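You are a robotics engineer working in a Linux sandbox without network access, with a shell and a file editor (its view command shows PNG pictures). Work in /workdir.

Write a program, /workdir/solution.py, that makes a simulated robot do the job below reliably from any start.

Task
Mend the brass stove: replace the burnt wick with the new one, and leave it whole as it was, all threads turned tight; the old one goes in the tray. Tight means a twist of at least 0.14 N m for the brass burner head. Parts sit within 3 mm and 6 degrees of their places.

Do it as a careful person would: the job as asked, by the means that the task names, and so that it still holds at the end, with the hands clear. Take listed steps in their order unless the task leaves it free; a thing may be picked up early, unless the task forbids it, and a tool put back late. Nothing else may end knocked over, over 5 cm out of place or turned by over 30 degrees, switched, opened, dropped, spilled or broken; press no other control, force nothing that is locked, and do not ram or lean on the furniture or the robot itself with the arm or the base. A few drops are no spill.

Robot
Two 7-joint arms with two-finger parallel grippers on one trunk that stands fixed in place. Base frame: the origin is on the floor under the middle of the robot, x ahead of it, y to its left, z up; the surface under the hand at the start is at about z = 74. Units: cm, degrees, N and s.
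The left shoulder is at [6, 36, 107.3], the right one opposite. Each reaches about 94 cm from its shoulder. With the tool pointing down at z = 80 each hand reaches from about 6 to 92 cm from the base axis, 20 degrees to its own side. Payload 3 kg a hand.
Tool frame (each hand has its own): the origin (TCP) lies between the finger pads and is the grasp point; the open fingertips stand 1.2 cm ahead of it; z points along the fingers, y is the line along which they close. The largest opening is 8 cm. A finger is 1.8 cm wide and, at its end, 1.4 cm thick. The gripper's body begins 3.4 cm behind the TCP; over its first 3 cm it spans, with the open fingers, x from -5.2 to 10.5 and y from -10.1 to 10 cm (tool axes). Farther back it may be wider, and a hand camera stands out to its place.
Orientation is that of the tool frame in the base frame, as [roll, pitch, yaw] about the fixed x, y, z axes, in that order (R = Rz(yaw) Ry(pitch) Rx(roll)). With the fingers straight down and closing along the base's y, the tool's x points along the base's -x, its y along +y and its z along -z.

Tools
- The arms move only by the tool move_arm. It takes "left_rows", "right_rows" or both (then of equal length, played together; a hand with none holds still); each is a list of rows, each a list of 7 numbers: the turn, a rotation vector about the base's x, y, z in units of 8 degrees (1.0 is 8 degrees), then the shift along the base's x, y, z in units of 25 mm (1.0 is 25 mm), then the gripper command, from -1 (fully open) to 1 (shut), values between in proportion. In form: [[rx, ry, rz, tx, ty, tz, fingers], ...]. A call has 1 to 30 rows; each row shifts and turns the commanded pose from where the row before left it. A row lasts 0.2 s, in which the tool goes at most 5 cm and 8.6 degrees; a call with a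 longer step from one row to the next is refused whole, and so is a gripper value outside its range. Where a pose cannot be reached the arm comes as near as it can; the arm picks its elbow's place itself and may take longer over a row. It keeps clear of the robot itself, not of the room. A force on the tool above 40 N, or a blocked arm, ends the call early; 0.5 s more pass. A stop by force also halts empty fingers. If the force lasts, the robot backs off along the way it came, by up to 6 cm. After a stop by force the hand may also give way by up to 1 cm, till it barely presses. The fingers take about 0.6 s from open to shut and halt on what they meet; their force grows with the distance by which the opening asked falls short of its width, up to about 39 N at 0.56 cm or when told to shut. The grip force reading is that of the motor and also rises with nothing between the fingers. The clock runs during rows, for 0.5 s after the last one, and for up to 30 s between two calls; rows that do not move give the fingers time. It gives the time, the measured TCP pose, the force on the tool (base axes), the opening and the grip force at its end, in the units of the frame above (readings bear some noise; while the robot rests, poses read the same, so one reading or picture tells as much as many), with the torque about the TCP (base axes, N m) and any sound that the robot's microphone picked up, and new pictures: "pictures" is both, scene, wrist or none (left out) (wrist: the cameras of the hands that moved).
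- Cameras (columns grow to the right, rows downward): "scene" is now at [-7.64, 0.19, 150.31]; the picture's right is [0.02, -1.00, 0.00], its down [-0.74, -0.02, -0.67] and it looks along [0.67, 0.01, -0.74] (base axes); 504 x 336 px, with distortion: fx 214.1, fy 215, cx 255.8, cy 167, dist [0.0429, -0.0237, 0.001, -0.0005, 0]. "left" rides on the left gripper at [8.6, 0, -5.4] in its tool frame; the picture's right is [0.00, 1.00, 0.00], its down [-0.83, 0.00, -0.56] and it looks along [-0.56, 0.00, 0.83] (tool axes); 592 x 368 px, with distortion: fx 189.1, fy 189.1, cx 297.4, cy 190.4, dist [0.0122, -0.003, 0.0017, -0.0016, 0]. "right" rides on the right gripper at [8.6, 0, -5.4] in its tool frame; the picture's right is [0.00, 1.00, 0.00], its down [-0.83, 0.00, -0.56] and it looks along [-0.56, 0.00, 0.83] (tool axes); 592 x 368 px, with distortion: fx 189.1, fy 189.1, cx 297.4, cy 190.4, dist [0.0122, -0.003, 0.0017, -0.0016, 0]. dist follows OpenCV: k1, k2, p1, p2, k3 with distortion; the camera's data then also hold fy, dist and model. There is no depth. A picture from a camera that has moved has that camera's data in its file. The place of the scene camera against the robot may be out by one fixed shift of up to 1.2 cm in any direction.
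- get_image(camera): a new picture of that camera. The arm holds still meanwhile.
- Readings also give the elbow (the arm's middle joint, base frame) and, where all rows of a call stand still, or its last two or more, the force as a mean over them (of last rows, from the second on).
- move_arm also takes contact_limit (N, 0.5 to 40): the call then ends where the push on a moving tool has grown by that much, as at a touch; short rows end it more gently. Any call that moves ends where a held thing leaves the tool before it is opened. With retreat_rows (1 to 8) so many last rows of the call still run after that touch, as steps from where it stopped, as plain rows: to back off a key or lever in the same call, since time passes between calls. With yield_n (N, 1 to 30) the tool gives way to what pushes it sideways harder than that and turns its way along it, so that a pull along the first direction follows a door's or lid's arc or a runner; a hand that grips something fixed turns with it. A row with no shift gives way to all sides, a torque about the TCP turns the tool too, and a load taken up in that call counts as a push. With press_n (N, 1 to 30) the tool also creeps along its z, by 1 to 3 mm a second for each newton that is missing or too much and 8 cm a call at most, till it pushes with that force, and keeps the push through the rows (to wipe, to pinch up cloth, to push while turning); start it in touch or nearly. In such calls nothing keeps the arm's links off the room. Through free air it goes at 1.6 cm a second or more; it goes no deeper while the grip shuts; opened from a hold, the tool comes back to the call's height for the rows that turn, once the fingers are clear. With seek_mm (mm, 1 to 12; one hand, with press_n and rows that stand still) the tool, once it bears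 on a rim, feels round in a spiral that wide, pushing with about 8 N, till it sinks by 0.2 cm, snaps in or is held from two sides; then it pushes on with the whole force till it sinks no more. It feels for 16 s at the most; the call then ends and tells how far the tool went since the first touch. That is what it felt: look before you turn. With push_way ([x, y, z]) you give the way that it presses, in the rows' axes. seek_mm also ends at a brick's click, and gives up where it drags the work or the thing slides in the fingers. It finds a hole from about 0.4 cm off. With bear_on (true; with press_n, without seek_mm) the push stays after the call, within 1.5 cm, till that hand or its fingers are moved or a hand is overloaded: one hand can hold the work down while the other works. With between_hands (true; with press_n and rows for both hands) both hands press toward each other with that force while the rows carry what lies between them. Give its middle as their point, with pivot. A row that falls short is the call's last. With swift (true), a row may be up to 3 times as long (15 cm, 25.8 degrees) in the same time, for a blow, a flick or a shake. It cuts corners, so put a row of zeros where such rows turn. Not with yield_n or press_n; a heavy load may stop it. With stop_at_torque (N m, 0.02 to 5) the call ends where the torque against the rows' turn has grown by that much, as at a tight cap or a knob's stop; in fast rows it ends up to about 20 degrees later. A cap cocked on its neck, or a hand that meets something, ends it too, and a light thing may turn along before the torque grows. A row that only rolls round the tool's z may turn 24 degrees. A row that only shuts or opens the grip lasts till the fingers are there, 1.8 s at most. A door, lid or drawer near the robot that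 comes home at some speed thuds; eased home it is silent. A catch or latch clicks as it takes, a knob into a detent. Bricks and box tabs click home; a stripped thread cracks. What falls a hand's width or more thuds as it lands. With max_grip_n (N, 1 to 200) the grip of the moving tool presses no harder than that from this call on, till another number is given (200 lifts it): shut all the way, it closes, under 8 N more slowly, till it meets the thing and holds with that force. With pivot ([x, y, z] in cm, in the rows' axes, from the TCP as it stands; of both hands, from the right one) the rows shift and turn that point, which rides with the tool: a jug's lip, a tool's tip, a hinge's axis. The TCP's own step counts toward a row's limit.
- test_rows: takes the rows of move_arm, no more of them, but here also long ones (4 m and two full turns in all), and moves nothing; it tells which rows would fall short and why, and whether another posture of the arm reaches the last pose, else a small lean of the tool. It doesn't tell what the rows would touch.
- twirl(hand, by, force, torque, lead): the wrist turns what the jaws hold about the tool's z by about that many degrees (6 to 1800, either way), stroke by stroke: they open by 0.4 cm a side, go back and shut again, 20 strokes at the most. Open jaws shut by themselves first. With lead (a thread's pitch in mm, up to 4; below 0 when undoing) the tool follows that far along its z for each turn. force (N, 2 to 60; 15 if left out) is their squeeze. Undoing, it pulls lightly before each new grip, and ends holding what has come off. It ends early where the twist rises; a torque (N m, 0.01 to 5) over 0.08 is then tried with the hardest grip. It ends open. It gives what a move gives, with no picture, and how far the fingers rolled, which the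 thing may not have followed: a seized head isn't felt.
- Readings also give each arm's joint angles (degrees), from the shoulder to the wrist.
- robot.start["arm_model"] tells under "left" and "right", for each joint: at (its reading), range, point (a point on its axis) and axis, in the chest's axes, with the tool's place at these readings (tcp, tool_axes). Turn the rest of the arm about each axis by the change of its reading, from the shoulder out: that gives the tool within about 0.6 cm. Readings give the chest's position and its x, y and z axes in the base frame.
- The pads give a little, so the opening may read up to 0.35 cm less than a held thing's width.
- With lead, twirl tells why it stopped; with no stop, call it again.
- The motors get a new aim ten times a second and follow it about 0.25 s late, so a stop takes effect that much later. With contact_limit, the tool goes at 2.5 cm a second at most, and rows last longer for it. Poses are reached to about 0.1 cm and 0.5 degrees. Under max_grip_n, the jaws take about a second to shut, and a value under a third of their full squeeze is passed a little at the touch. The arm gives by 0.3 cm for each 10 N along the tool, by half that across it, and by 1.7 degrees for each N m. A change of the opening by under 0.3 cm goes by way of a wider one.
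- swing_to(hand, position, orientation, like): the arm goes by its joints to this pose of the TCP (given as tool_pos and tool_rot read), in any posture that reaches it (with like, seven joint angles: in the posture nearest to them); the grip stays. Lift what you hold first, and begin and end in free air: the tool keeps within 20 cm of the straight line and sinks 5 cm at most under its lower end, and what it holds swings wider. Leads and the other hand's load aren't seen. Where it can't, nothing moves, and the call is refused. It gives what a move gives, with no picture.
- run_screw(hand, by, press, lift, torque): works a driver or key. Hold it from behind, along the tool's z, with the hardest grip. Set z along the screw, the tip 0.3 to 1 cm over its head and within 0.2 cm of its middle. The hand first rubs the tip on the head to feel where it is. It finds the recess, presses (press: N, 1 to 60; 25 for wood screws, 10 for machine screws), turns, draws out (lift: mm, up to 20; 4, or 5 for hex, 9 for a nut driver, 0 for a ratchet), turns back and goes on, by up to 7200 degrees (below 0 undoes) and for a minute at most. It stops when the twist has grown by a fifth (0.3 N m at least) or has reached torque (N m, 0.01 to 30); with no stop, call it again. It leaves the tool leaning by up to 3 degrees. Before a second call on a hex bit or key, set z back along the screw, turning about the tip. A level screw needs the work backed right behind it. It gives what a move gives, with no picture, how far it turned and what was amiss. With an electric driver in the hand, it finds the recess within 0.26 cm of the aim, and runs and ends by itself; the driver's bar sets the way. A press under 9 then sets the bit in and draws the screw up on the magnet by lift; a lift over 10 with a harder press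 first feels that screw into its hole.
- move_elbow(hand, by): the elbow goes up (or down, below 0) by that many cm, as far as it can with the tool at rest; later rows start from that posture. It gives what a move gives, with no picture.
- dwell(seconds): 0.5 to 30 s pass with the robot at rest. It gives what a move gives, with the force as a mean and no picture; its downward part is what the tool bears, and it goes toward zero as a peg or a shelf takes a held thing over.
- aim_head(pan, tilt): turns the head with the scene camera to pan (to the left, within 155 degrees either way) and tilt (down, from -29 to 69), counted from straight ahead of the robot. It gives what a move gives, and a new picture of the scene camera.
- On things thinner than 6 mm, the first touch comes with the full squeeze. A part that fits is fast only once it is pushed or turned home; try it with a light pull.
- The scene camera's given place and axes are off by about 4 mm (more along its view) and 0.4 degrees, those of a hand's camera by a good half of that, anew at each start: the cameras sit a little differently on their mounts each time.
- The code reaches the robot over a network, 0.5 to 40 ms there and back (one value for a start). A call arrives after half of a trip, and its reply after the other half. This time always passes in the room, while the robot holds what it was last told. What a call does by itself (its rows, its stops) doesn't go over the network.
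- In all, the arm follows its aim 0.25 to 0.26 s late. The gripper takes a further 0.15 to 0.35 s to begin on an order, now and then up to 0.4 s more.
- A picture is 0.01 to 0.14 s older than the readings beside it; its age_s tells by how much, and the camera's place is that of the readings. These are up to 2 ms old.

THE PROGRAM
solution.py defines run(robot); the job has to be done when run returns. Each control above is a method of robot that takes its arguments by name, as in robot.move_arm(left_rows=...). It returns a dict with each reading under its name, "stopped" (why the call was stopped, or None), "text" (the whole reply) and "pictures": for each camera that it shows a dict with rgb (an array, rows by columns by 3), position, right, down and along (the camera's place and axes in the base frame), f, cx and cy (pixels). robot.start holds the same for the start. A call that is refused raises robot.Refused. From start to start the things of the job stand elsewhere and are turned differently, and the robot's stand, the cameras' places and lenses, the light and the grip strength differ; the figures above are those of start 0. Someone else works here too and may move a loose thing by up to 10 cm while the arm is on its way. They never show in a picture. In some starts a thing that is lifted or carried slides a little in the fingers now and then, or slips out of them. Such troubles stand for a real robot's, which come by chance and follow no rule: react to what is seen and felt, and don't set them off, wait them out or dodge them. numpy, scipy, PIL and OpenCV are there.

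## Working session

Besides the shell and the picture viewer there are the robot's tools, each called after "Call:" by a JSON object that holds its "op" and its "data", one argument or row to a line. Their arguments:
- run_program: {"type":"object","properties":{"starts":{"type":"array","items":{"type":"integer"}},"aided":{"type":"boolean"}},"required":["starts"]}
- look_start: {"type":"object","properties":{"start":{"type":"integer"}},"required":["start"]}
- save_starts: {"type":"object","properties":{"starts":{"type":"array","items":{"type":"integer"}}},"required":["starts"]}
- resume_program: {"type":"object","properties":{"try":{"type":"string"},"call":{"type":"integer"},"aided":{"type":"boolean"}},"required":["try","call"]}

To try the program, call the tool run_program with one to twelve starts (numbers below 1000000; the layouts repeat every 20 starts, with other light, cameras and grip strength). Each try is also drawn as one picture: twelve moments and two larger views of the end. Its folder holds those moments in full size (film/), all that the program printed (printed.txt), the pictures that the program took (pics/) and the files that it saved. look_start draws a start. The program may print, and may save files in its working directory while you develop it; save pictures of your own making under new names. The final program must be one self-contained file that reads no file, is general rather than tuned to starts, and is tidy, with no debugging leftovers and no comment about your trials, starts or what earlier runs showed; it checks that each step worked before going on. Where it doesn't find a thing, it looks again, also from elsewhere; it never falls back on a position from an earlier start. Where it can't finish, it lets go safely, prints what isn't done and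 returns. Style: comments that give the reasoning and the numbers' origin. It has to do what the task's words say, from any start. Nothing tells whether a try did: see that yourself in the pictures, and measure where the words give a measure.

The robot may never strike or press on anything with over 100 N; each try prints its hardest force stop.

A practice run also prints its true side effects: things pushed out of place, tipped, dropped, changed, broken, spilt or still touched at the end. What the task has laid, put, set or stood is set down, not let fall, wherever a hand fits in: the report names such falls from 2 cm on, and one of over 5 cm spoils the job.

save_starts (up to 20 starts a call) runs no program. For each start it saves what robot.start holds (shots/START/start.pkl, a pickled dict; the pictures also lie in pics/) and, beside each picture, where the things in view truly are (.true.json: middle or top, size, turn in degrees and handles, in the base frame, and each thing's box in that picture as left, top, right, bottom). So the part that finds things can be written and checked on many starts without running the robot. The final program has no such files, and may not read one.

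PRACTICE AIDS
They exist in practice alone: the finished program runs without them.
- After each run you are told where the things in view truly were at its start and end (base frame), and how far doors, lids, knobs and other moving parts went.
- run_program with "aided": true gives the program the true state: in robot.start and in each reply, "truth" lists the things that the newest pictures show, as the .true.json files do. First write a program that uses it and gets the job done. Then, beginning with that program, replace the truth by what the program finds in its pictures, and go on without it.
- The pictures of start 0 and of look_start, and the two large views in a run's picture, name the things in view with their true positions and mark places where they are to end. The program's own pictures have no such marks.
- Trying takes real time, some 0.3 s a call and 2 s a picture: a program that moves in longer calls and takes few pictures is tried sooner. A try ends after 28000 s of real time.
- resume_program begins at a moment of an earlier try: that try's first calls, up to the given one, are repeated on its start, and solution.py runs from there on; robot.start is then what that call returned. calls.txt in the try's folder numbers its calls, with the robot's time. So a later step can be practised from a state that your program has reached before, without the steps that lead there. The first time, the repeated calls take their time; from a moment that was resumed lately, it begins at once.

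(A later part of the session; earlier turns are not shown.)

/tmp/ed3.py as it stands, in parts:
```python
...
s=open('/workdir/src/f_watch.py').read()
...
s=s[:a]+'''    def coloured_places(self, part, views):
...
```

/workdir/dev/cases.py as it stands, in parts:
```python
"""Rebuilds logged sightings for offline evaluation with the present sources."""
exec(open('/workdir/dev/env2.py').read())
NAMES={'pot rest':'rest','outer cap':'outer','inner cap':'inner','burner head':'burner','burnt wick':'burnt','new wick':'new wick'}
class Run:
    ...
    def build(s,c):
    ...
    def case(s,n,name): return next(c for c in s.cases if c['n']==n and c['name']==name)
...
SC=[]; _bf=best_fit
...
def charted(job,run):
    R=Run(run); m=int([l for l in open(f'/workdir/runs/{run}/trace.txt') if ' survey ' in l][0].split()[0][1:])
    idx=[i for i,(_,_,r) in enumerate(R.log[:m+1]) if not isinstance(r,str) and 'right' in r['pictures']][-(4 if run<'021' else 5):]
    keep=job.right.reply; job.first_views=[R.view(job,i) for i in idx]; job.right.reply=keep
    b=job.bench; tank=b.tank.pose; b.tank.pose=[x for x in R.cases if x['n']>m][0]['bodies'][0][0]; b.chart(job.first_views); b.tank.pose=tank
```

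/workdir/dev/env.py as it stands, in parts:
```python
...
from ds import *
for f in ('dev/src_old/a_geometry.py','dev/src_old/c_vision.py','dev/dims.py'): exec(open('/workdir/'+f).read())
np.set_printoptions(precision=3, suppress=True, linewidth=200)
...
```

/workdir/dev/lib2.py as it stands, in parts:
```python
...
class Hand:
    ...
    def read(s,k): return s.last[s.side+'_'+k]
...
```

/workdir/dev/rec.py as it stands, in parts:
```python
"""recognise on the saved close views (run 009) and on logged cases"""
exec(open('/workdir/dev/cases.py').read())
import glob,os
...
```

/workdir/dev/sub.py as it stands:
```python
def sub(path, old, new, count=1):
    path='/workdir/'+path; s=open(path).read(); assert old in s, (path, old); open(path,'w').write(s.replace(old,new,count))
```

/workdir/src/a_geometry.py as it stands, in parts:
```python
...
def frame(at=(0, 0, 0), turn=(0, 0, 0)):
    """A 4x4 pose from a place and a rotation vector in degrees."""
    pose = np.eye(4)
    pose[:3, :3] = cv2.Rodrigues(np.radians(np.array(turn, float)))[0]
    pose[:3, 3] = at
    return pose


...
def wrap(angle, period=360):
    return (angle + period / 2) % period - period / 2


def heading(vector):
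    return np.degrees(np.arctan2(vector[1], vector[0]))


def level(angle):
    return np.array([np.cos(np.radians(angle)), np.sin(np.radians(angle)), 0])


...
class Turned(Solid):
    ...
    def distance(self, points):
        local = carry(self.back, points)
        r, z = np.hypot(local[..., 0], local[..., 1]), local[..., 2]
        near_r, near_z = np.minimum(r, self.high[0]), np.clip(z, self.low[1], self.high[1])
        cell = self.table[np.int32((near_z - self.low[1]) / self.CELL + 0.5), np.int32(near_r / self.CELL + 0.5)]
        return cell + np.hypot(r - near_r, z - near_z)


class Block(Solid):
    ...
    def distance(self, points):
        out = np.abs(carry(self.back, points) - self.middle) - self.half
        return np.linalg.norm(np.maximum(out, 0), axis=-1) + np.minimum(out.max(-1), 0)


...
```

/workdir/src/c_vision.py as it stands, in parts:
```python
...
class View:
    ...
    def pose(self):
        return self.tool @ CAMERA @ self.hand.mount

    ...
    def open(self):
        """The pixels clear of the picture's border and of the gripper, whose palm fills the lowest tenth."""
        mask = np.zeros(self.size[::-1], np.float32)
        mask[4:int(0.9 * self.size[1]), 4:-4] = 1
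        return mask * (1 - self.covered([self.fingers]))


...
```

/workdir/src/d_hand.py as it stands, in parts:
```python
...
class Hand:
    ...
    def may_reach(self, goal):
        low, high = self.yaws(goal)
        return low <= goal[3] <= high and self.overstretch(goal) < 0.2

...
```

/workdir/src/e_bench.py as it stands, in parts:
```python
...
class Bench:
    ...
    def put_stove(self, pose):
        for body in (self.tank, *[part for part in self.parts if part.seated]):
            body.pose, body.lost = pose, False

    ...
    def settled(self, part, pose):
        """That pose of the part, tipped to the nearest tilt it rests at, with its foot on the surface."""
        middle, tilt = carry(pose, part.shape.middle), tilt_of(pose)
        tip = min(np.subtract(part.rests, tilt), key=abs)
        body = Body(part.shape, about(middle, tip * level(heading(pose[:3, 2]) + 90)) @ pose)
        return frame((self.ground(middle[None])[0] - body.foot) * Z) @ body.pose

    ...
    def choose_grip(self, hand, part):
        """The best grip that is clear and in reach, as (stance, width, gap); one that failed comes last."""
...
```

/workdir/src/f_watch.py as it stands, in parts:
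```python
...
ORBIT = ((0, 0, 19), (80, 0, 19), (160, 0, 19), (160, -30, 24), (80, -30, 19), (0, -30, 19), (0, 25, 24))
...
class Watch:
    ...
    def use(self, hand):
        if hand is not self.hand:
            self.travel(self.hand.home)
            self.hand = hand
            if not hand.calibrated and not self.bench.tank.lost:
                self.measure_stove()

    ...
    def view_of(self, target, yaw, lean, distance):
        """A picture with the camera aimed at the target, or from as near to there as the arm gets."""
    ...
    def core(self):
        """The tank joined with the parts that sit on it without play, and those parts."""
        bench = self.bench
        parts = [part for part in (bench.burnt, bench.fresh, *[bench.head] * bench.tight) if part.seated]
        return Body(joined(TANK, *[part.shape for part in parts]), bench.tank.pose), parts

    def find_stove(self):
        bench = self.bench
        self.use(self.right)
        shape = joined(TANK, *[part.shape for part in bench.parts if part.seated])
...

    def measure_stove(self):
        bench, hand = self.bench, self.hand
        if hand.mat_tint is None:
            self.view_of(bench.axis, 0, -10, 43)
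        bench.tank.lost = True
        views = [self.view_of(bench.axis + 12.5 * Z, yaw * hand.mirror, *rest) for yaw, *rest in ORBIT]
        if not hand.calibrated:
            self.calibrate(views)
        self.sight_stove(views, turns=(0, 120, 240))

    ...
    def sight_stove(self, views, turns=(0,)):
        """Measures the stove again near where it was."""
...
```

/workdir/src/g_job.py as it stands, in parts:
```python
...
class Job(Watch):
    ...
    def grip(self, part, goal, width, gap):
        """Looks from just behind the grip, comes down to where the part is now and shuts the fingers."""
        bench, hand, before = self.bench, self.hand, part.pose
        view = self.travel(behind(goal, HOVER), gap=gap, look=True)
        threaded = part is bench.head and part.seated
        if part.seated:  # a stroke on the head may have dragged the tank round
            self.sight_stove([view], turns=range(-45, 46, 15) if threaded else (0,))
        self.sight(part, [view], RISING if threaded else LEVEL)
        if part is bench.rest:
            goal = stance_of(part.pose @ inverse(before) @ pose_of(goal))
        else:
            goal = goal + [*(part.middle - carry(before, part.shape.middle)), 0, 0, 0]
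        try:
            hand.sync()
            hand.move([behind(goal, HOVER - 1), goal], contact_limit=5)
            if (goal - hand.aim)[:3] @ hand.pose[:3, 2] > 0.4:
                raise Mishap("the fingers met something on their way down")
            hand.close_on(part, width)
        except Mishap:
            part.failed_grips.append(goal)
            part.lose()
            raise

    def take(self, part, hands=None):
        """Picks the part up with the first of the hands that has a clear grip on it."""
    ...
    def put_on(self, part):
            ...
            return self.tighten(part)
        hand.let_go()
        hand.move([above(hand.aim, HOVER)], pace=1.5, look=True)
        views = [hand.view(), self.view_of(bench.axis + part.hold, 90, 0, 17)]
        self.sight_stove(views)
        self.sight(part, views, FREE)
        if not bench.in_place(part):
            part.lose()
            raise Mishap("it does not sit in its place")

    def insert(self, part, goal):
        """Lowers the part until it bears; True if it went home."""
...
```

```bash
cd /workdir && grep -n "sight_stove\|calibrate" runs/021_start17/trace.txt | cut -c1-120 | sed -n 1,34p; sed -n 100,116p runs/021_start17/trace.txt | cut -c1-170
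```

```text
1:#17 t36 calibrate [55.5  -6.99 75.2 ] yaw 120.1 ERR [-0.03  0.01] 120.1 mount [-0.03  0.05 -0.09] [-0.02  0.14 -0.23] 
2:#17 t36 sight_stove [55.5 -7.  75.2] yaw -0.0 ERR [-0.03 -0.  ] -0.0 [1.18] 13.9s
6:#36 t96 sight_stove [55.53 -7.   75.2 ] yaw 0.2 ERR [0. 0.] 0.2 [1.17] 0.7s
12:#48 t123 sight_stove [55.5 -7.  75.2] yaw 0.1 ERR [-0.03  0.  ] 0.1 [1.22] 0.5s
18:#61 t146 sight_stove [55.52 -7.01 75.2 ] yaw 0.1 ERR [-0.01 -0.01] 0.1 [1.18] 0.5s
24:#73 t167 sight_stove [55.5  -7.06 75.2 ] yaw 0.0 ERR [-0.03 -0.06] 0.0 [1.23] 1.5s
29:#81 t181 sight_stove [55.52 -6.95 75.2 ] yaw 1.0 ERR [-0.11  0.04] -0.0 [1.17] 1.1s
34:#90 t205 sight_stove [55.5  -6.96 75.2 ] yaw 1.1 ERR [-0.13  0.03] 0.1 [1.19] 0.9s
39:#99 t229 sight_stove [55.56 -6.92 75.2 ] yaw 1.2 ERR [-0.07  0.06] 0.2 [1.18] 0.8s
44:#108 t253 sight_stove [55.62 -6.79 75.2 ] yaw 3.3 ERR [-0.    0.07] 0.3 [1.18] 1.1s
49:#117 t277 sight_stove [55.71 -6.67 75.2 ] yaw 3.6 ERR [-0.12  0.08] 0.6 [1.18] 0.9s
54:#126 t301 sight_stove [55.75 -6.69 75.2 ] yaw 3.6 ERR [-0.08  0.06] 0.6 [1.17] 0.9s
62:#139 t324 sight_stove [55.83 -6.72 75.2 ] yaw 3.5 ERR [-0.1  -0.06] 0.5 [1.19] 0.2s
72:#156 t356 sight_stove [55.84 -6.82 75.2 ] yaw 3.5 ERR [-0.08 -0.06] 0.5 [1.07] 0.3s
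74:#166 t371 sight_stove [55.86 -6.87 75.2 ] yaw 3.4 ERR [-0.07 -0.01] 0.4 [1.22] 0.5s
80:#174 t389 sight_stove [55.76 -6.89 75.2 ] yaw 3.5 ERR [-0.17 -0.03] 0.5 [1.2] 0.3s
83:#185 t411 sight_stove [55.82 -6.98 75.2 ] yaw 3.4 ERR [-0.11 -0.02] 0.4 [1.31] 1.5s
88:#193 t434 sight_stove [55.84 -7.   75.2 ] yaw 3.3 ERR [-0.09 -0.04] 0.3 [1.33] 1.1s
93:#201 t458 sight_stove [55.87 -7.03 75.2 ] yaw 3.3 ERR [-0.06 -0.08] 0.3 [1.31] 1.0s
98:#209 t480 sight_stove [55.83 -7.06 75.2 ] yaw 3.2 ERR [-0.1 -0.1] 0.2 [1.32] 1.1s
103:#216 t492 sight_stove [55.92 -7.07 75.2 ] yaw -43.0 ERR [ 0.   -0.02] -53.0 [0.91] 1.0s
116:#237 t520 sight_stove [56.08 -7.04 75.2 ] yaw -38.9 ERR [-0.04  0.03] -47.9 [0.83] 0.3s
118:#246 t533 sight_stove [56.08 -7.04 75.2 ] yaw -38.4 ERR [-0.04  0.03] -47.4 [0.84] 0.6s
124:#254 t548 sight_stove [56.08 -7.09 75.2 ] yaw -38.4 ERR [-0.04 -0.02] -47.4 [0.77] 0.5s
126:#263 t562 sight_stove [56.07 -7.04 75.2 ] yaw -39.1 ERR [-0.05  0.03] -48.1 [0.86] 1.1s
132:#271 t581 sight_stove [56.09 -7.17 75.2 ] yaw -38.3 ERR [-0.03 -0.1 ] -47.3 [1.09] 0.6s
134:#280 t597 sight_stove [56.03 -7.03 75.2 ] yaw -37.9 ERR [-0.09  0.04] -46.9 [1.01] 1.0s
148:#314 t694 sight_stove [56.1  -7.17 75.2 ] yaw -34.4 ERR [-0.02 -0.1 ] -43.4 [1.16] 0.4s
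150:#323 t709 sight_stove [56.02 -7.03 75.2 ] yaw -34.2 ERR [-0.1   0.04] -43.2 [1.02] 1.3s
164:#357 t805 sight_stove [56.1  -7.15 75.2 ] yaw -32.1 ERR [-0.02 -0.08] -41.1 [1.12] 0.6s
166:#366 t820 sight_stove [56.06 -7.06 75.2 ] yaw -28.2 ERR [-0.06  0.01] -37.2 [1.01] 1.7s
180:#400 t915 sight_stove [56.08 -7.15 75.2 ] yaw -26.9 ERR [-0.04 -0.08] -35.9 [1.12] 0.5s
182:#409 t930 sight_stove [56.05 -7.05 75.2 ] yaw -27.0 ERR [-0.07  0.02] -36.0 [1.06] 1.4s
196:#441 t1016 sight_stove [56.11 -7.15 75.2 ] yaw -24.4 ERR [-0.01 -0.08] -33.4 [1.11] 0.6s
#212 t486 grip burner head at [ 55.64  -7.11  86.65 183.3   -0.1   -0.2 ] F[-0.3  0.6 -0.1] T[ 0.   -0.01 -0.03] op 4.36 [1.32, 1.31] 1.6s
#212 t486 grip_head rise -0.03 [1.32, 1.31] 1.6s
#213 t488 turn_head -255 False at [ 55.72  -6.94  86.63 140.5   -0.    -0.  ] F[ 0.5 -0.5  0.3] T[ 0.08 -0.05  0.07] op 4.36 [] 0.0s
#216 t492 sight_stove [55.92 -7.07 75.2 ] yaw -43.0 ERR [ 0.   -0.02] -53.0 [0.91] 1.0s
#216 t492 sight burner head [55.92 -7.07 86.22] ERR [0.02 0.03 0.02] tilt 0.0/0 [1.35] 0.1s
#219 t498 grip burner head at [55.97 -7.01 86.72 89.9   0.3   0.2 ] F[-1.  -1.2  2.8] T[-0.02  0.03  0.02] op 4.35 [0.91, 1.35] 1.2s
#219 t498 grip_head rise 0.02 [0.91, 1.35] 1.2s
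#220 t499 turn_head 0 True at [55.98 -7.01 86.72 89.9   0.3   0.2 ] F[-4.2 -2.5 12.7] T[-0.05  0.15 -0.02] op 4.35 [] 0.0s
#221 t500 turn_head -2 True at [56.02 -6.96 86.7  88.    0.1   0.1 ] F[-5.6 -2.3 19.9] T[-0.06  0.09  0.19] op 4.35 [] 0.0s
#222 t500 turn_head -2 True at [56.05 -6.95 86.7  85.9  -0.1   0.1 ] F[-3.3 -1.4 18.5] T[-0.07  0.12  0.21] op 4.35 [] 0.0s
#223 t501 turn_head -2 True at [56.06 -6.95 86.68 83.2  -0.    0.3 ] F[-4.7 -1.7 20.3] T[0.   0.07 0.19] op 4.35 [] 0.0s
#224 t502 turn_head -2 True at [56.07 -6.94 86.65 80.6  -0.3  -0.  ] F[-3.8 -2.5 19.7] T[-0.05  0.14  0.26] op 4.35 [] 0.0s
#228 t505 put_on ======== burner head [1.31, 0.91, 1.35] 9.4s
#231 t511 sight inner cap [ 65.61 -32.99  75.07] ERR [ 0.01  0.01 -0.03] tilt 0.0/0 [1.65] 0.1s
#234 t515 grip inner cap at [ 65.52 -33.01  76.04  -0.1   -0.1   -0.  ] F[ 0.1 -0.3  0. ] T[-0.02 -0.01  0.01] op 2.20 [1.65] 0.2s
#237 t520 sight_load inner cap in hand [-0.09  0.    0.14] [-0. -0. -0.] ERR [-0.01  0.05 -0.08] tilt 0.3/0 [1.38, 1.4] 0.4s
#237 t520 sight_stove [56.08 -7.04 75.2 ] yaw -38.9 ERR [-0.04  0.03] -47.9 [0.83] 0.3s
```

```bash
cd /workdir && cat > /tmp/e5.py <<'E'
import sys; sys.path.insert(0,'/workdir/dev')
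from sub import sub
A,B,C,D,E,F,G=['src/'+n for n in ('a_geometry.py','b_shapes.py','c_vision.py','d_hand.py','e_bench.py','f_watch.py','g_job.py')]
sub(F,'''        views = [self.view_of(bench.axis + 12.5 * Z, yaw * hand.mirror, *rest) for yaw, *rest in ORBIT]
''','''        views = self.orbit(ORBIT)
''')
sub(F,'''    def measure_stove(self):''','''    def orbit(self, stations):
        return [self.view_of(self.bench.axis + 12.5 * Z, yaw * self.hand.mirror, *rest) for yaw, *rest in stations]

    def measure_stove(self):''')
sub(G,"turns=range(-45, 46, 15) if threaded else (0,))","turns=(0, 7, -7, 15, -15, 30, -30) if threaded else (0,))")
sub(G,'''        bench = self.bench
        self.take(part)
        hand = self.hand
''','''        bench = self.bench
        if part is bench.rest:  # its legs must meet the sockets, and the tank may have been dragged round
            self.use(self.right)
            self.sight_stove(self.orbit(ORBIT[3:6]), turns=range(0, 360, 6))
        self.take(part)
        hand = self.hand
''')
sub(G,'"it does not sit in its place"','"it is not seen to sit in its place"')
E
python /tmp/e5.py && cat > /tmp/w1.py <<'E'
exec(open('/workdir/dev/cases.py').read())
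R=Run('021_start17'); c=R.case(216,'sight_stove'); job,a=R.build(c); b=job.bench
job.sight_stove(a[0],turns=(0,7,-7,15,-15,30,-30)); print(heading(b.tank.pose[:3,0]),SC[-1])
c=R.case(17,'sight_stove'); job,a=R.build(c); b=job.bench
for off in (0,3,47):
    b.put_stove(b.tank.pose@frame(turn=off*Z)); t=time.time(); job.sight_stove(a[0][3:6],turns=range(0,360,6)); print(heading(b.tank.pose[:3,0]),b.axis,SC[-1],time.time()-t)
E
OMP_NUM_THREADS=1 python /tmp/w1.py
cat > /tmp/w2.py <<'E'
exec(open('/workdir/dev/cases.py').read())
R=Run('021_start15'); c=[c for c in R.cases if c['name']=='sight' and c['args'][0]==('part','burner head')][0]
job,a=R.build(c); charted(job,'021_start15'); b=job.bench; h=job.right; h.load=None
Hand.reaches=lambda s,g: s.may_reach(g)
rng=np.random.default_rng(0)
for part in (b.outer,b.inner,b.head,b.burnt):
    keep=part.pose; part.seated=False; res=[]
    while len(res)<25:
        r=rng.uniform(7,11); m=b.axis+r*level(rng.uniform(0,360)); tilt=rng.choice(part.rests)
        part.pose=b.settled(part,frame(m,tilt*level(rng.uniform(0,360)))@frame(-part.shape.middle))
        if b.tank.distance(part.cloud).min()<0.0: continue
        w=b.choose_grip(h,part); res.append(w is not None)
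        if w is None: print('   ',part.name,'r %.1f at %.0f tilt %d axis-vs-radial %.0f gap %.1f'%(r,heading(m-b.axis),tilt,wrap(heading(part.pose[:3,2])-heading(m-b.axis),180),b.tank.distance(part.cloud).min()))
    print(part.name,np.mean(res)); part.pose=keep
E
time OMP_NUM_THREADS=1 python /tmp/w2.py
```

```text
10.232938380353803 1.26
-0.18089039502493767 [55.48 -6.99 75.2 ] 1.24 19.510443687438965
-0.07066641746911563 [55.48 -6.99 75.2 ] 1.22 21.698276042938232
-0.08334259539056134 [55.48 -6.99 75.2 ] 0.97 17.95552086830139
    outer cap r 8.2 at 152 tilt 180 axis-vs-radial -52 gap 0.1
    outer cap r 9.5 at -26 tilt 90 axis-vs-radial -80 gap 1.3
    outer cap r 11.0 at -18 tilt 0 axis-vs-radial 18 gap 2.8
    outer cap r 10.9 at 5 tilt 0 axis-vs-radial -5 gap 2.0
outer cap 0.84
    inner cap r 9.2 at 93 tilt 90 axis-vs-radial 84 gap 1.9
    inner cap r 9.5 at -15 tilt 90 axis-vs-radial 58 gap 1.9
    inner cap r 8.6 at -32 tilt 180 axis-vs-radial -42 gap 1.3
    inner cap r 8.5 at 28 tilt 180 axis-vs-radial -63 gap 1.1
    inner cap r 8.1 at -107 tilt 90 axis-vs-radial 63 gap 0.5
    inner cap r 8.3 at 66 tilt 90 axis-vs-radial -19 gap 1.0
    inner cap r 8.6 at -32 tilt 180 axis-vs-radial -36 gap 1.2
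    inner cap r 7.8 at -152 tilt 180 axis-vs-radial 49 gap 0.4
    inner cap r 7.4 at 142 tilt 0 axis-vs-radial 38 gap 0.0
    inner cap r 8.9 at -31 tilt 0 axis-vs-radial 31 gap 1.5
    inner cap r 7.5 at 26 tilt 180 axis-vs-radial 89 gap 0.2
inner cap 0.56
    burner head r 10.5 at -132 tilt 143 axis-vs-radial -79 gap 1.4
    burner head r 9.7 at 114 tilt 46 axis-vs-radial 51 gap 0.3
    burner head r 9.3 at 71 tilt 143 axis-vs-radial -50 gap 0.9
    burner head r 9.4 at -124 tilt 46 axis-vs-radial 58 gap 0.0
    burner head r 10.3 at 137 tilt 143 axis-vs-radial 70 gap 1.8
    burner head r 10.5 at 31 tilt 46 axis-vs-radial -46 gap 2.1
    burner head r 10.2 at -72 tilt 90 axis-vs-radial 89 gap 1.7
    burner head r 9.2 at 41 tilt 143 axis-vs-radial 50 gap 0.7
    burner head r 10.5 at -107 tilt 143 axis-vs-radial -57 gap 1.5
    burner head r 8.7 at -149 tilt 143 axis-vs-radial 35 gap 0.3
    burner head r 11.0 at 126 tilt 143 axis-vs-radial -75 gap 1.7
    burner head r 10.2 at -160 tilt 90 axis-vs-radial -90 gap 1.4
burner head 0.52
    burnt wick r 10.9 at 39 tilt 90 axis-vs-radial 34 gap 3.3
    burnt wick r 8.6 at 84 tilt 90 axis-vs-radial 58 gap 0.5
    burnt wick r 9.9 at 30 tilt 90 axis-vs-radial 7 gap 3.0
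    burnt wick r 9.1 at 154 tilt 90 axis-vs-radial 6 gap 1.6
    burnt wick r 9.8 at -31 tilt 90 axis-vs-radial 6 gap 2.9
    burnt wick r 10.0 at 31 tilt 90 axis-vs-radial 32 gap 2.4
    burnt wick r 8.6 at 73 tilt 0 axis-vs-radial -73 gap 0.4
    burnt wick r 9.3 at -6 tilt 0 axis-vs-radial 6 gap 0.9
    burnt wick r 9.1 at 82 tilt 0 axis-vs-radial -82 gap 1.0
    burnt wick r 9.5 at -110 tilt 90 axis-vs-radial 51 gap 1.5
    burnt wick r 9.3 at -23 tilt 90 axis-vs-radial -8 gap 2.3
    burnt wick r 10.5 at -38 tilt 0 axis-vs-radial 38 gap 2.4
burnt wick 0.52
real	2m29.712s
user	2m27.440s
sys	0m0.119s
```

```bash
cd /workdir && ls && wc -l src/*.py && cat mk.sh && cat src/a_geometry.py src/b_shapes.py
```

```text
dev
mk.sh
pics
runs
shots
solution.py
src
start0
tab.py
v.py
view
  198 src/a_geometry.py
  120 src/b_shapes.py
  279 src/c_vision.py
  199 src/d_hand.py
  284 src/e_bench.py
  285 src/f_watch.py
  345 src/g_job.py
 1710 total
#!/bin/bash
# ./mk.sh            final program
# ./mk.sh dev [x.py] with the logging wrapper and extra hooks
cd /workdir
cat src/*.py > solution.py
if [ "$1" = dev ]; then cat dev/wrap.py >> solution.py; [ -n "$2" ] && cat dev/$2 >> solution.py; fi
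python -c "import solution" && wc -l solution.py
"""Replaces the burnt wick of the brass stove.

The stove is taken apart from the top (pot rest, outer cap, inner cap, burner head, wick) and
built up again in the reverse order. Each thing is found by its colour and then measured by
laying its outline on the edges in the hand camera's pictures. Units: cm, degrees, N, N m.
"""
import collections
import contextlib
import copy
import functools
import itertools

import cv2
import numpy as np
from scipy.spatial.transform import Rotation

X, Y, Z = np.eye(3)


# ---------------------------------------------------------------- geometry

def frame(at=(0, 0, 0), turn=(0, 0, 0)):
    """A 4x4 pose from a place and a rotation vector in degrees."""
    pose = np.eye(4)
    pose[:3, :3] = cv2.Rodrigues(np.radians(np.array(turn, float)))[0]
    pose[:3, 3] = at
    return pose


def turn_of(pose):
    return Rotation.from_matrix(pose[:3, :3]).as_rotvec(degrees=True)


def inverse(pose):
    back = np.eye(4)
    back[:3, :3] = pose[:3, :3].T
    back[:3, 3] = -pose[:3, 3] @ pose[:3, :3]
    return back


def carry(pose, points):
    return np.asarray(points, float) @ pose[:3, :3].T + pose[:3, 3]


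def about(point, turn):
    return frame(point, turn) @ frame(-np.asarray(point))


def unit(vectors):
    return vectors / (np.linalg.norm(vectors, axis=-1, keepdims=True) + 1e-12)


def apart(a, b):
    """Distance in plan."""
    return np.linalg.norm(np.asarray(a)[..., :2] - np.asarray(b)[..., :2], axis=-1)


def wrap(angle, period=360):
    return (angle + period / 2) % period - period / 2


def heading(vector):
    return np.degrees(np.arctan2(vector[1], vector[0]))


def level(angle):
    return np.array([np.cos(np.radians(angle)), np.sin(np.radians(angle)), 0])


def tilt_of(pose):
    return np.degrees(np.arccos(np.clip(pose[2, 2], -1, 1)))


def steps(length, pitch):
    """Evenly spaced fractions along an edge of that length."""
    count = max(1, round(length / pitch))
    return (np.arange(count) + 0.5) / count


def tilted(tilts, pitch):
    """Turns that bring z to each of these tilts, about `pitch` degrees apart all round."""
    return [frame(turn=tilt * level(way)) for tilt in tilts for way in 360 * steps(360 * np.sin(np.radians(tilt)), pitch)]


def grid(pitch, x=0, y=0, z=0):
    """All shifts within +-x, +-y and +-z, as one list with z running fastest."""
    axes = [pitch * np.arange(-round(reach / pitch), round(reach / pitch) + 1) for reach in (x, y, z)]
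    return np.stack(np.meshgrid(*axes, indexing="ij"), -1).reshape(-1, 3)


class Solid:
    """A piece of a shape. Its edges are rows of (point, tangent, normals of the two faces)."""

    def place(self, pose, edges):
        self.back = inverse(pose)
        self.edges = np.array(edges, float) @ pose[:3, :3].T
        self.edges[:, 0] += pose[:3, 3]


class Turned(Solid):
    """A solid of revolution; its (radius, height) outline runs counter-clockwise."""
    FACETS = 48
    CELL = 0.02

    def __init__(self, outline, pose=np.eye(4), pitch=0.2):
        outline = np.array(outline, float)
        runs = np.roll(outline, -1, 0) - outline
        normals = unit(runs[:, ::-1] * [1, -1])

        def spin(rz, angle):
            return np.stack(np.broadcast_arrays(rz[0] * np.cos(angle), rz[0] * np.sin(angle), rz[1]), -1)

        edges = []
        around = 2 * np.pi * np.arange(self.FACETS) / self.FACETS
        half = np.pi / self.FACETS
        for corner, run, normal, before in zip(outline, runs, normals, np.roll(normals, 1, 0)):
            if corner[0] > 0:
                a = 2 * np.pi * steps(2 * np.pi * corner[0], pitch)
                edges.append([spin(corner, a), spin((1, 0), a + np.pi / 2), spin(before, a), spin(normal, a)])
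            if abs(normal[0]) > 0.1 and corner[0] + run[0] / 2 > 0:
                edges += [[spin(corner + share * run, around), spin(unit(run), around),
                           spin(normal, around - half), spin(normal, around + half)]
                          for share in steps(np.linalg.norm(run), pitch)]
        self.place(pose, np.concatenate([np.stack(edge, 1) for edge in edges]))

        self.low = np.array([0, outline[:, 1].min() - 1])
        self.high = outline.max(0) + 1
        inside = np.zeros(np.int32((self.high - self.low) / self.CELL + 2)[::-1], np.uint8)
        cv2.fillPoly(inside, [np.int32(np.round((outline - self.low) / self.CELL))], 1)
        self.table = self.CELL * (cv2.distanceTransform(1 - inside, cv2.DIST_L2, 5)
                                  - cv2.distanceTransform(inside, cv2.DIST_L2, 5))

    def distance(self, points):
        local = carry(self.back, points)
        r, z = np.hypot(local[..., 0], local[..., 1]), local[..., 2]
        near_r, near_z = np.minimum(r, self.high[0]), np.clip(z, self.low[1], self.high[1])
        cell = self.table[np.int32((near_z - self.low[1]) / self.CELL + 0.5), np.int32(near_r / self.CELL + 0.5)]
        return cell + np.hypot(r - near_r, z - near_z)


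class Block(Solid):
    def __init__(self, low, high, pose=np.eye(4), pitch=0.4):
        self.middle, self.half = np.add(high, low) / 2, np.subtract(high, low) / 2
        edges = []
        for along, a, b in ((X, Y, Z), (Y, Z, X), (Z, X, Y)):
            for a_, b_ in itertools.product((a, -a), (b, -b)):
                edges += [[self.middle + self.half * (a_ + b_ + (2 * share - 1) * along), along, a_, b_]
                          for share in steps(2 * self.half @ along, pitch)]
        self.place(pose, edges)

    def distance(self, points):
        out = np.abs(carry(self.back, points) - self.middle) - self.half
        return np.linalg.norm(np.maximum(out, 0), axis=-1) + np.minimum(out.max(-1), 0)


class Shape:
    def __init__(self, *solids):
        self.solids = solids
        self.edges = np.concatenate([solid.edges for solid in solids])
        self.sharp = np.sum(self.edges[:, 2] * self.edges[:, 3], 1) < 0.3
        self.exposed = np.concatenate([
            np.all([other.distance(solid.edges[:, 0]) > 0.03 for other in solids if other is not solid]
                   + [np.ones(len(solid.edges), bool)], 0) for solid in solids])
        points = self.edges[:, 0]
        self.cloud = points[np.unique(np.round(points / 0.4), axis=0, return_index=True)[1]]
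        self.middle = (points.min(0) + points.max(0)) / 2
        self.radius = np.linalg.norm(points - self.middle, axis=1).max()

    def distance(self, points):
        return np.min([solid.distance(points) for solid in self.solids], 0)


class Body:
    def __init__(self, shape, pose, colours=()):
        self.shape, self.pose, self.colours = shape, pose, colours
        self.lost = pose is None  # it has to be looked for; the pose is then only where it was last

    @property
    def middle(self):
        return carry(self.pose, self.shape.middle)

    @property
    def cloud(self):
        return carry(self.pose, self.shape.cloud)

    @property
    def foot(self):
        return carry(self.pose, self.shape.edges[:, 0])[:, 2].min()

    def distance(self, points):
        """Signed distance to the surface; far points get that to the bounding sphere, which is less."""
        rough = np.linalg.norm(points - self.middle, axis=-1) - self.shape.radius
        near = rough < 4.5
        if near.any():
            rough[near] = self.shape.distance(carry(inverse(self.pose), points[near]))
        return rough


# ---------------------------------------------------------------- the things
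# Sizes were measured by fitting these outlines to close pictures. The stove and all its parts
# share one frame: the origin lies under the middle of the tank, x points away from the pump.
# So a part is in its place when its pose equals the tank's.

def rod(radius, low, high, pose=np.eye(4), pitch=0.2):
    return Turned([(0, low), (radius, low), (radius, high), (0, high)], pose, pitch)


def cap(shoulder, wall):
    """Both caps stand on the floor of the burner head, 11.2 above the tank's foot."""
    radius, top = np.max(shoulder, 0)
    return Shape(Turned([(radius - wall, 11.2), (radius, 11.2), *shoulder,
                         (0, top), (0, top - wall), (radius - wall, top - wall)]))


THIRDS = [frame(turn=(0, 0, angle)) for angle in (0, 120, 240)]
DOME = [(6.23 * np.cos(a) ** 0.613, 1.78 + 3.87 * np.sin(a) ** 0.613) for a in np.radians(np.arange(0, 81, 10))]
STEM = Turned([(0, 6.6), (2.1, 6.6), (2.15, 7.09), (2.0, 7.09), (1.95, 6.8),  # the dish round its foot
               (0.6, 6.8), (0.6, 9.11), (0.38, 9.11), (0.38, 9.76), (0, 9.76)])
PUMP = Turned([(0, 5.5), (0.65, 5.5), (0.65, 7.19), (0.2, 7.19), (0.2, 8), (0.67, 8), (0.67, 8.69), (0, 8.69)],
              frame((0, 0, 3.05), (0, -90, 0)))
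SOCKETS = [Turned([(0, 1.92), (0.56, 1.92), (0.56, 4.16), (0.42, 4.16), (0.42, 2.4), (0, 2.4)],
                  third @ frame((6.62, 0, 0))) for third in THIRDS]
TANK = Shape(Turned([(0, 0), (5.93, 0), (5.93, 0.4), (6.23, 0.5), *DOME, (0, 5.65)], pitch=0.4),
             rod(0.74, 5.4, 5.7, frame(4.29 * level(-60))), STEM, PUMP, *SOCKETS)
REST = Shape(Turned([(6.06, 15.33), (6.98, 15.33), (6.98, 15.5), (6.06, 15.5)], pitch=0.4),
             rod(1.085, 15.28, 16.3, pitch=0.4),
             *[Block((0, -0.245, 15.26), (6.97, 0.245, 16.37), third) for third in THIRDS],
             *[rod(0.283, 2.4, 15.33, third @ frame((6.59, 0, 0)), 0.4) for third in THIRDS])
BURNER = Shape(STEM)
WICK = Shape(Turned([(0.86, 6.8), (1.73, 6.8), (1.9, 6.97), (1.9, 7.83), (1.73, 8), (0.86, 8),
                     (0.71, 7.85), (0.71, 6.95)]))
HEAD = Shape(Turned([(0.45, 9.2), (0.97, 9.2), (0.97, 10.4), (2.19, 10.4), (2.19, 11.61), (2.13, 11.67),
                     (2.02, 11.67), (2.02, 11.14), (0.81, 11.34), (0.81, 12.69), (0.69, 12.81), (0, 12.81),
                     (0, 10), (0.45, 10)]))
INNER_CAP = cap([(1.11, 13.35)], 0.17)
OUTER_CAP = cap([(1.855, 13.94), (1.705, 14.09)], 0.12)

THREAD = 0.4  # how much higher the head stands before its thread takes

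TABLE = 74.0  # as described; measured anew from the stove's height
# The board's origin is the middle of its top; it carries one low peg. The tray's lies on the table.
BOARD_HEIGHT = 1.2
BOARD = Shape(Block((-11, -17, -BOARD_HEIGHT), (11, 17, 0)), rod(0.6, 0, 0.8, frame((-4.9, -12.1, 0))))
TRAY_FLOOR = 0.4
TRAY = Shape(Block((-4.5, -5.5, 0), (4.5, 5.5, TRAY_FLOOR)),
             *[Block(low, (4.5, 5.5, 2.6), frame(turn=(0, 0, angle)))
               for low in ((4.1, -5.5, 0), (-4.5, 5.1, 0)) for angle in (0, 180)])

# Colours as ranges of ln(R/G), ln(G/B) and ln(G), each less that of the table's mat in the same
# camera, which takes out the light and the colour cast. The ranges hold what the things showed.
COLOURS = {
    "mat": ((-0.04, 0.04), (-0.04, 0.04), (-1.0, 0.45)),
    "wood": ((0.18, 0.42), (0.1, 0.45), (-0.8, 0.8)),
    "red": ((0.95, 3.0), (-0.25, 0.27), (-2.5, 0.3)),
    "brass": ((0.27, 0.8), (0.52, 1.6), (-2.0, 0.8)),
    "rust": ((0.45, 1.3), (0.25, 0.75), (-3.3, 0.3)),
    "iron": ((0.11, 0.26), (-0.09, 0.05), (-2.2, -0.4)),
    "steel": ((0.02, 0.14), (-0.16, -0.045), (-1.3, 0.7)),
    "white": ((0.06, 0.2), (-0.045, 0.1), (-0.5, 1.5)),
    "char": ((0.19, 0.45), (0.03, 0.235), (-2.6, -0.6)),
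}


class Part(Body):
    """A loose part and the way to handle it.

    hold: where the TCP goes in the plain grip from above; waist: the height of the middle of what
    the pads meet; width, gap: the jaws' opening on it and round it; rests: the tilts it lies still
    at; entry: how far above its place it first meets the stove; least: the score of `best_fit` that
    counts as seeing it, about two thirds of its usual one.
    """

    def __init__(self, name, shape, colours, hold, waist, width, gap, squeeze, rests, entry, least):
        super().__init__(shape, None, colours)
        self.name, self.rests, self.entry, self.least = name, rests, entry, least
        self.hold, self.waist = np.array(hold, float), waist * Z
        self.width, self.gap, self.squeeze = width, gap, squeeze
        self.seated, self.failed_grips = True, []

    def lose(self):
        self.lost, self.seated = True, False


# Further holds for a pot rest that has fallen over, each clear of its other members by 0.5 or more:
# (place on a spoke or leg, the tool's angle outwards from the rest's axis, width there).
FALLEN_REST_HOLDS = (((3.2, 0, 15.8), 30, 0.48), ((6.59, 0, 12), 60, 0.56), ((6.59, 0, 12), 75, 0.56),
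                     ((6.59, 0, 4), 135, 0.56), ((6.59, 0, 4), 150, 0.56))


def make_parts():
    # The holds keep the fingertips (1.2 past the TCP) just above the rim that each part stands in.
    # Wicks get a soft grip, caps a middling one; the head and the thin spoke need all there is.
    wick = dict(shape=WICK, hold=8.5 * Z, waist=7.4, width=3.75, gap=5.4, squeeze=20, rests=(0, 90), entry=3)
    return (Part("pot rest", REST, ("iron",), (2.15, 0, 15.8), 15.8, 0.48, 2.2, 200, (0, 75, 180), 1.8, 0.9),
            Part("outer cap", OUTER_CAP, ("rust", "char"), 13.15 * Z, 12.65, 3.7, 5.4, 25, (0, 90, 180), 2.2, 1.0),
            Part("inner cap", INNER_CAP, ("steel",), 13.1 * Z, 12.3, 2.2, 3.8, 25, (0, 90, 180), 1.65, 0.75),
            Part("burner head", HEAD, ("brass", "rust"), 11.3 * Z, 11.05, 4.33, 6.2, 200, (0, 46, 90, 143), 0.6, 0.8),
            Part("burnt wick", colours=("char",), least=0.9, **wick),
            Part("new wick", colours=("white",), least=1.3, **wick))


@functools.lru_cache(None)
def joined(*shapes):
    return Shape(*[solid for shape in shapes for solid in shape.solids])


@functools.lru_cache(None)
def gripper(opening, whole):
    """The fingers, with the whole span of the housing or only the palm that its camera looks past."""
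    half = opening / 2
    solids = [Block((-5.2, -10.1, -20), (10.5, 10.1, -3.4), pitch=1) if whole
              else Block((-3, -10.1, -6), (1.8, 10.1, -3.4), pitch=1)]
    for side in (frame(), frame(turn=(0, 0, 180))):
        solids += [Block((-0.9, half, -0.7), (0.9, half + 1.4, 1.2), side),
                   Block((-1, -1.9, -3.6), (1, 0, 0), side @ frame((0, half + 1.6, 0), (32, 0, 0)))]
    return Shape(*solids)
```

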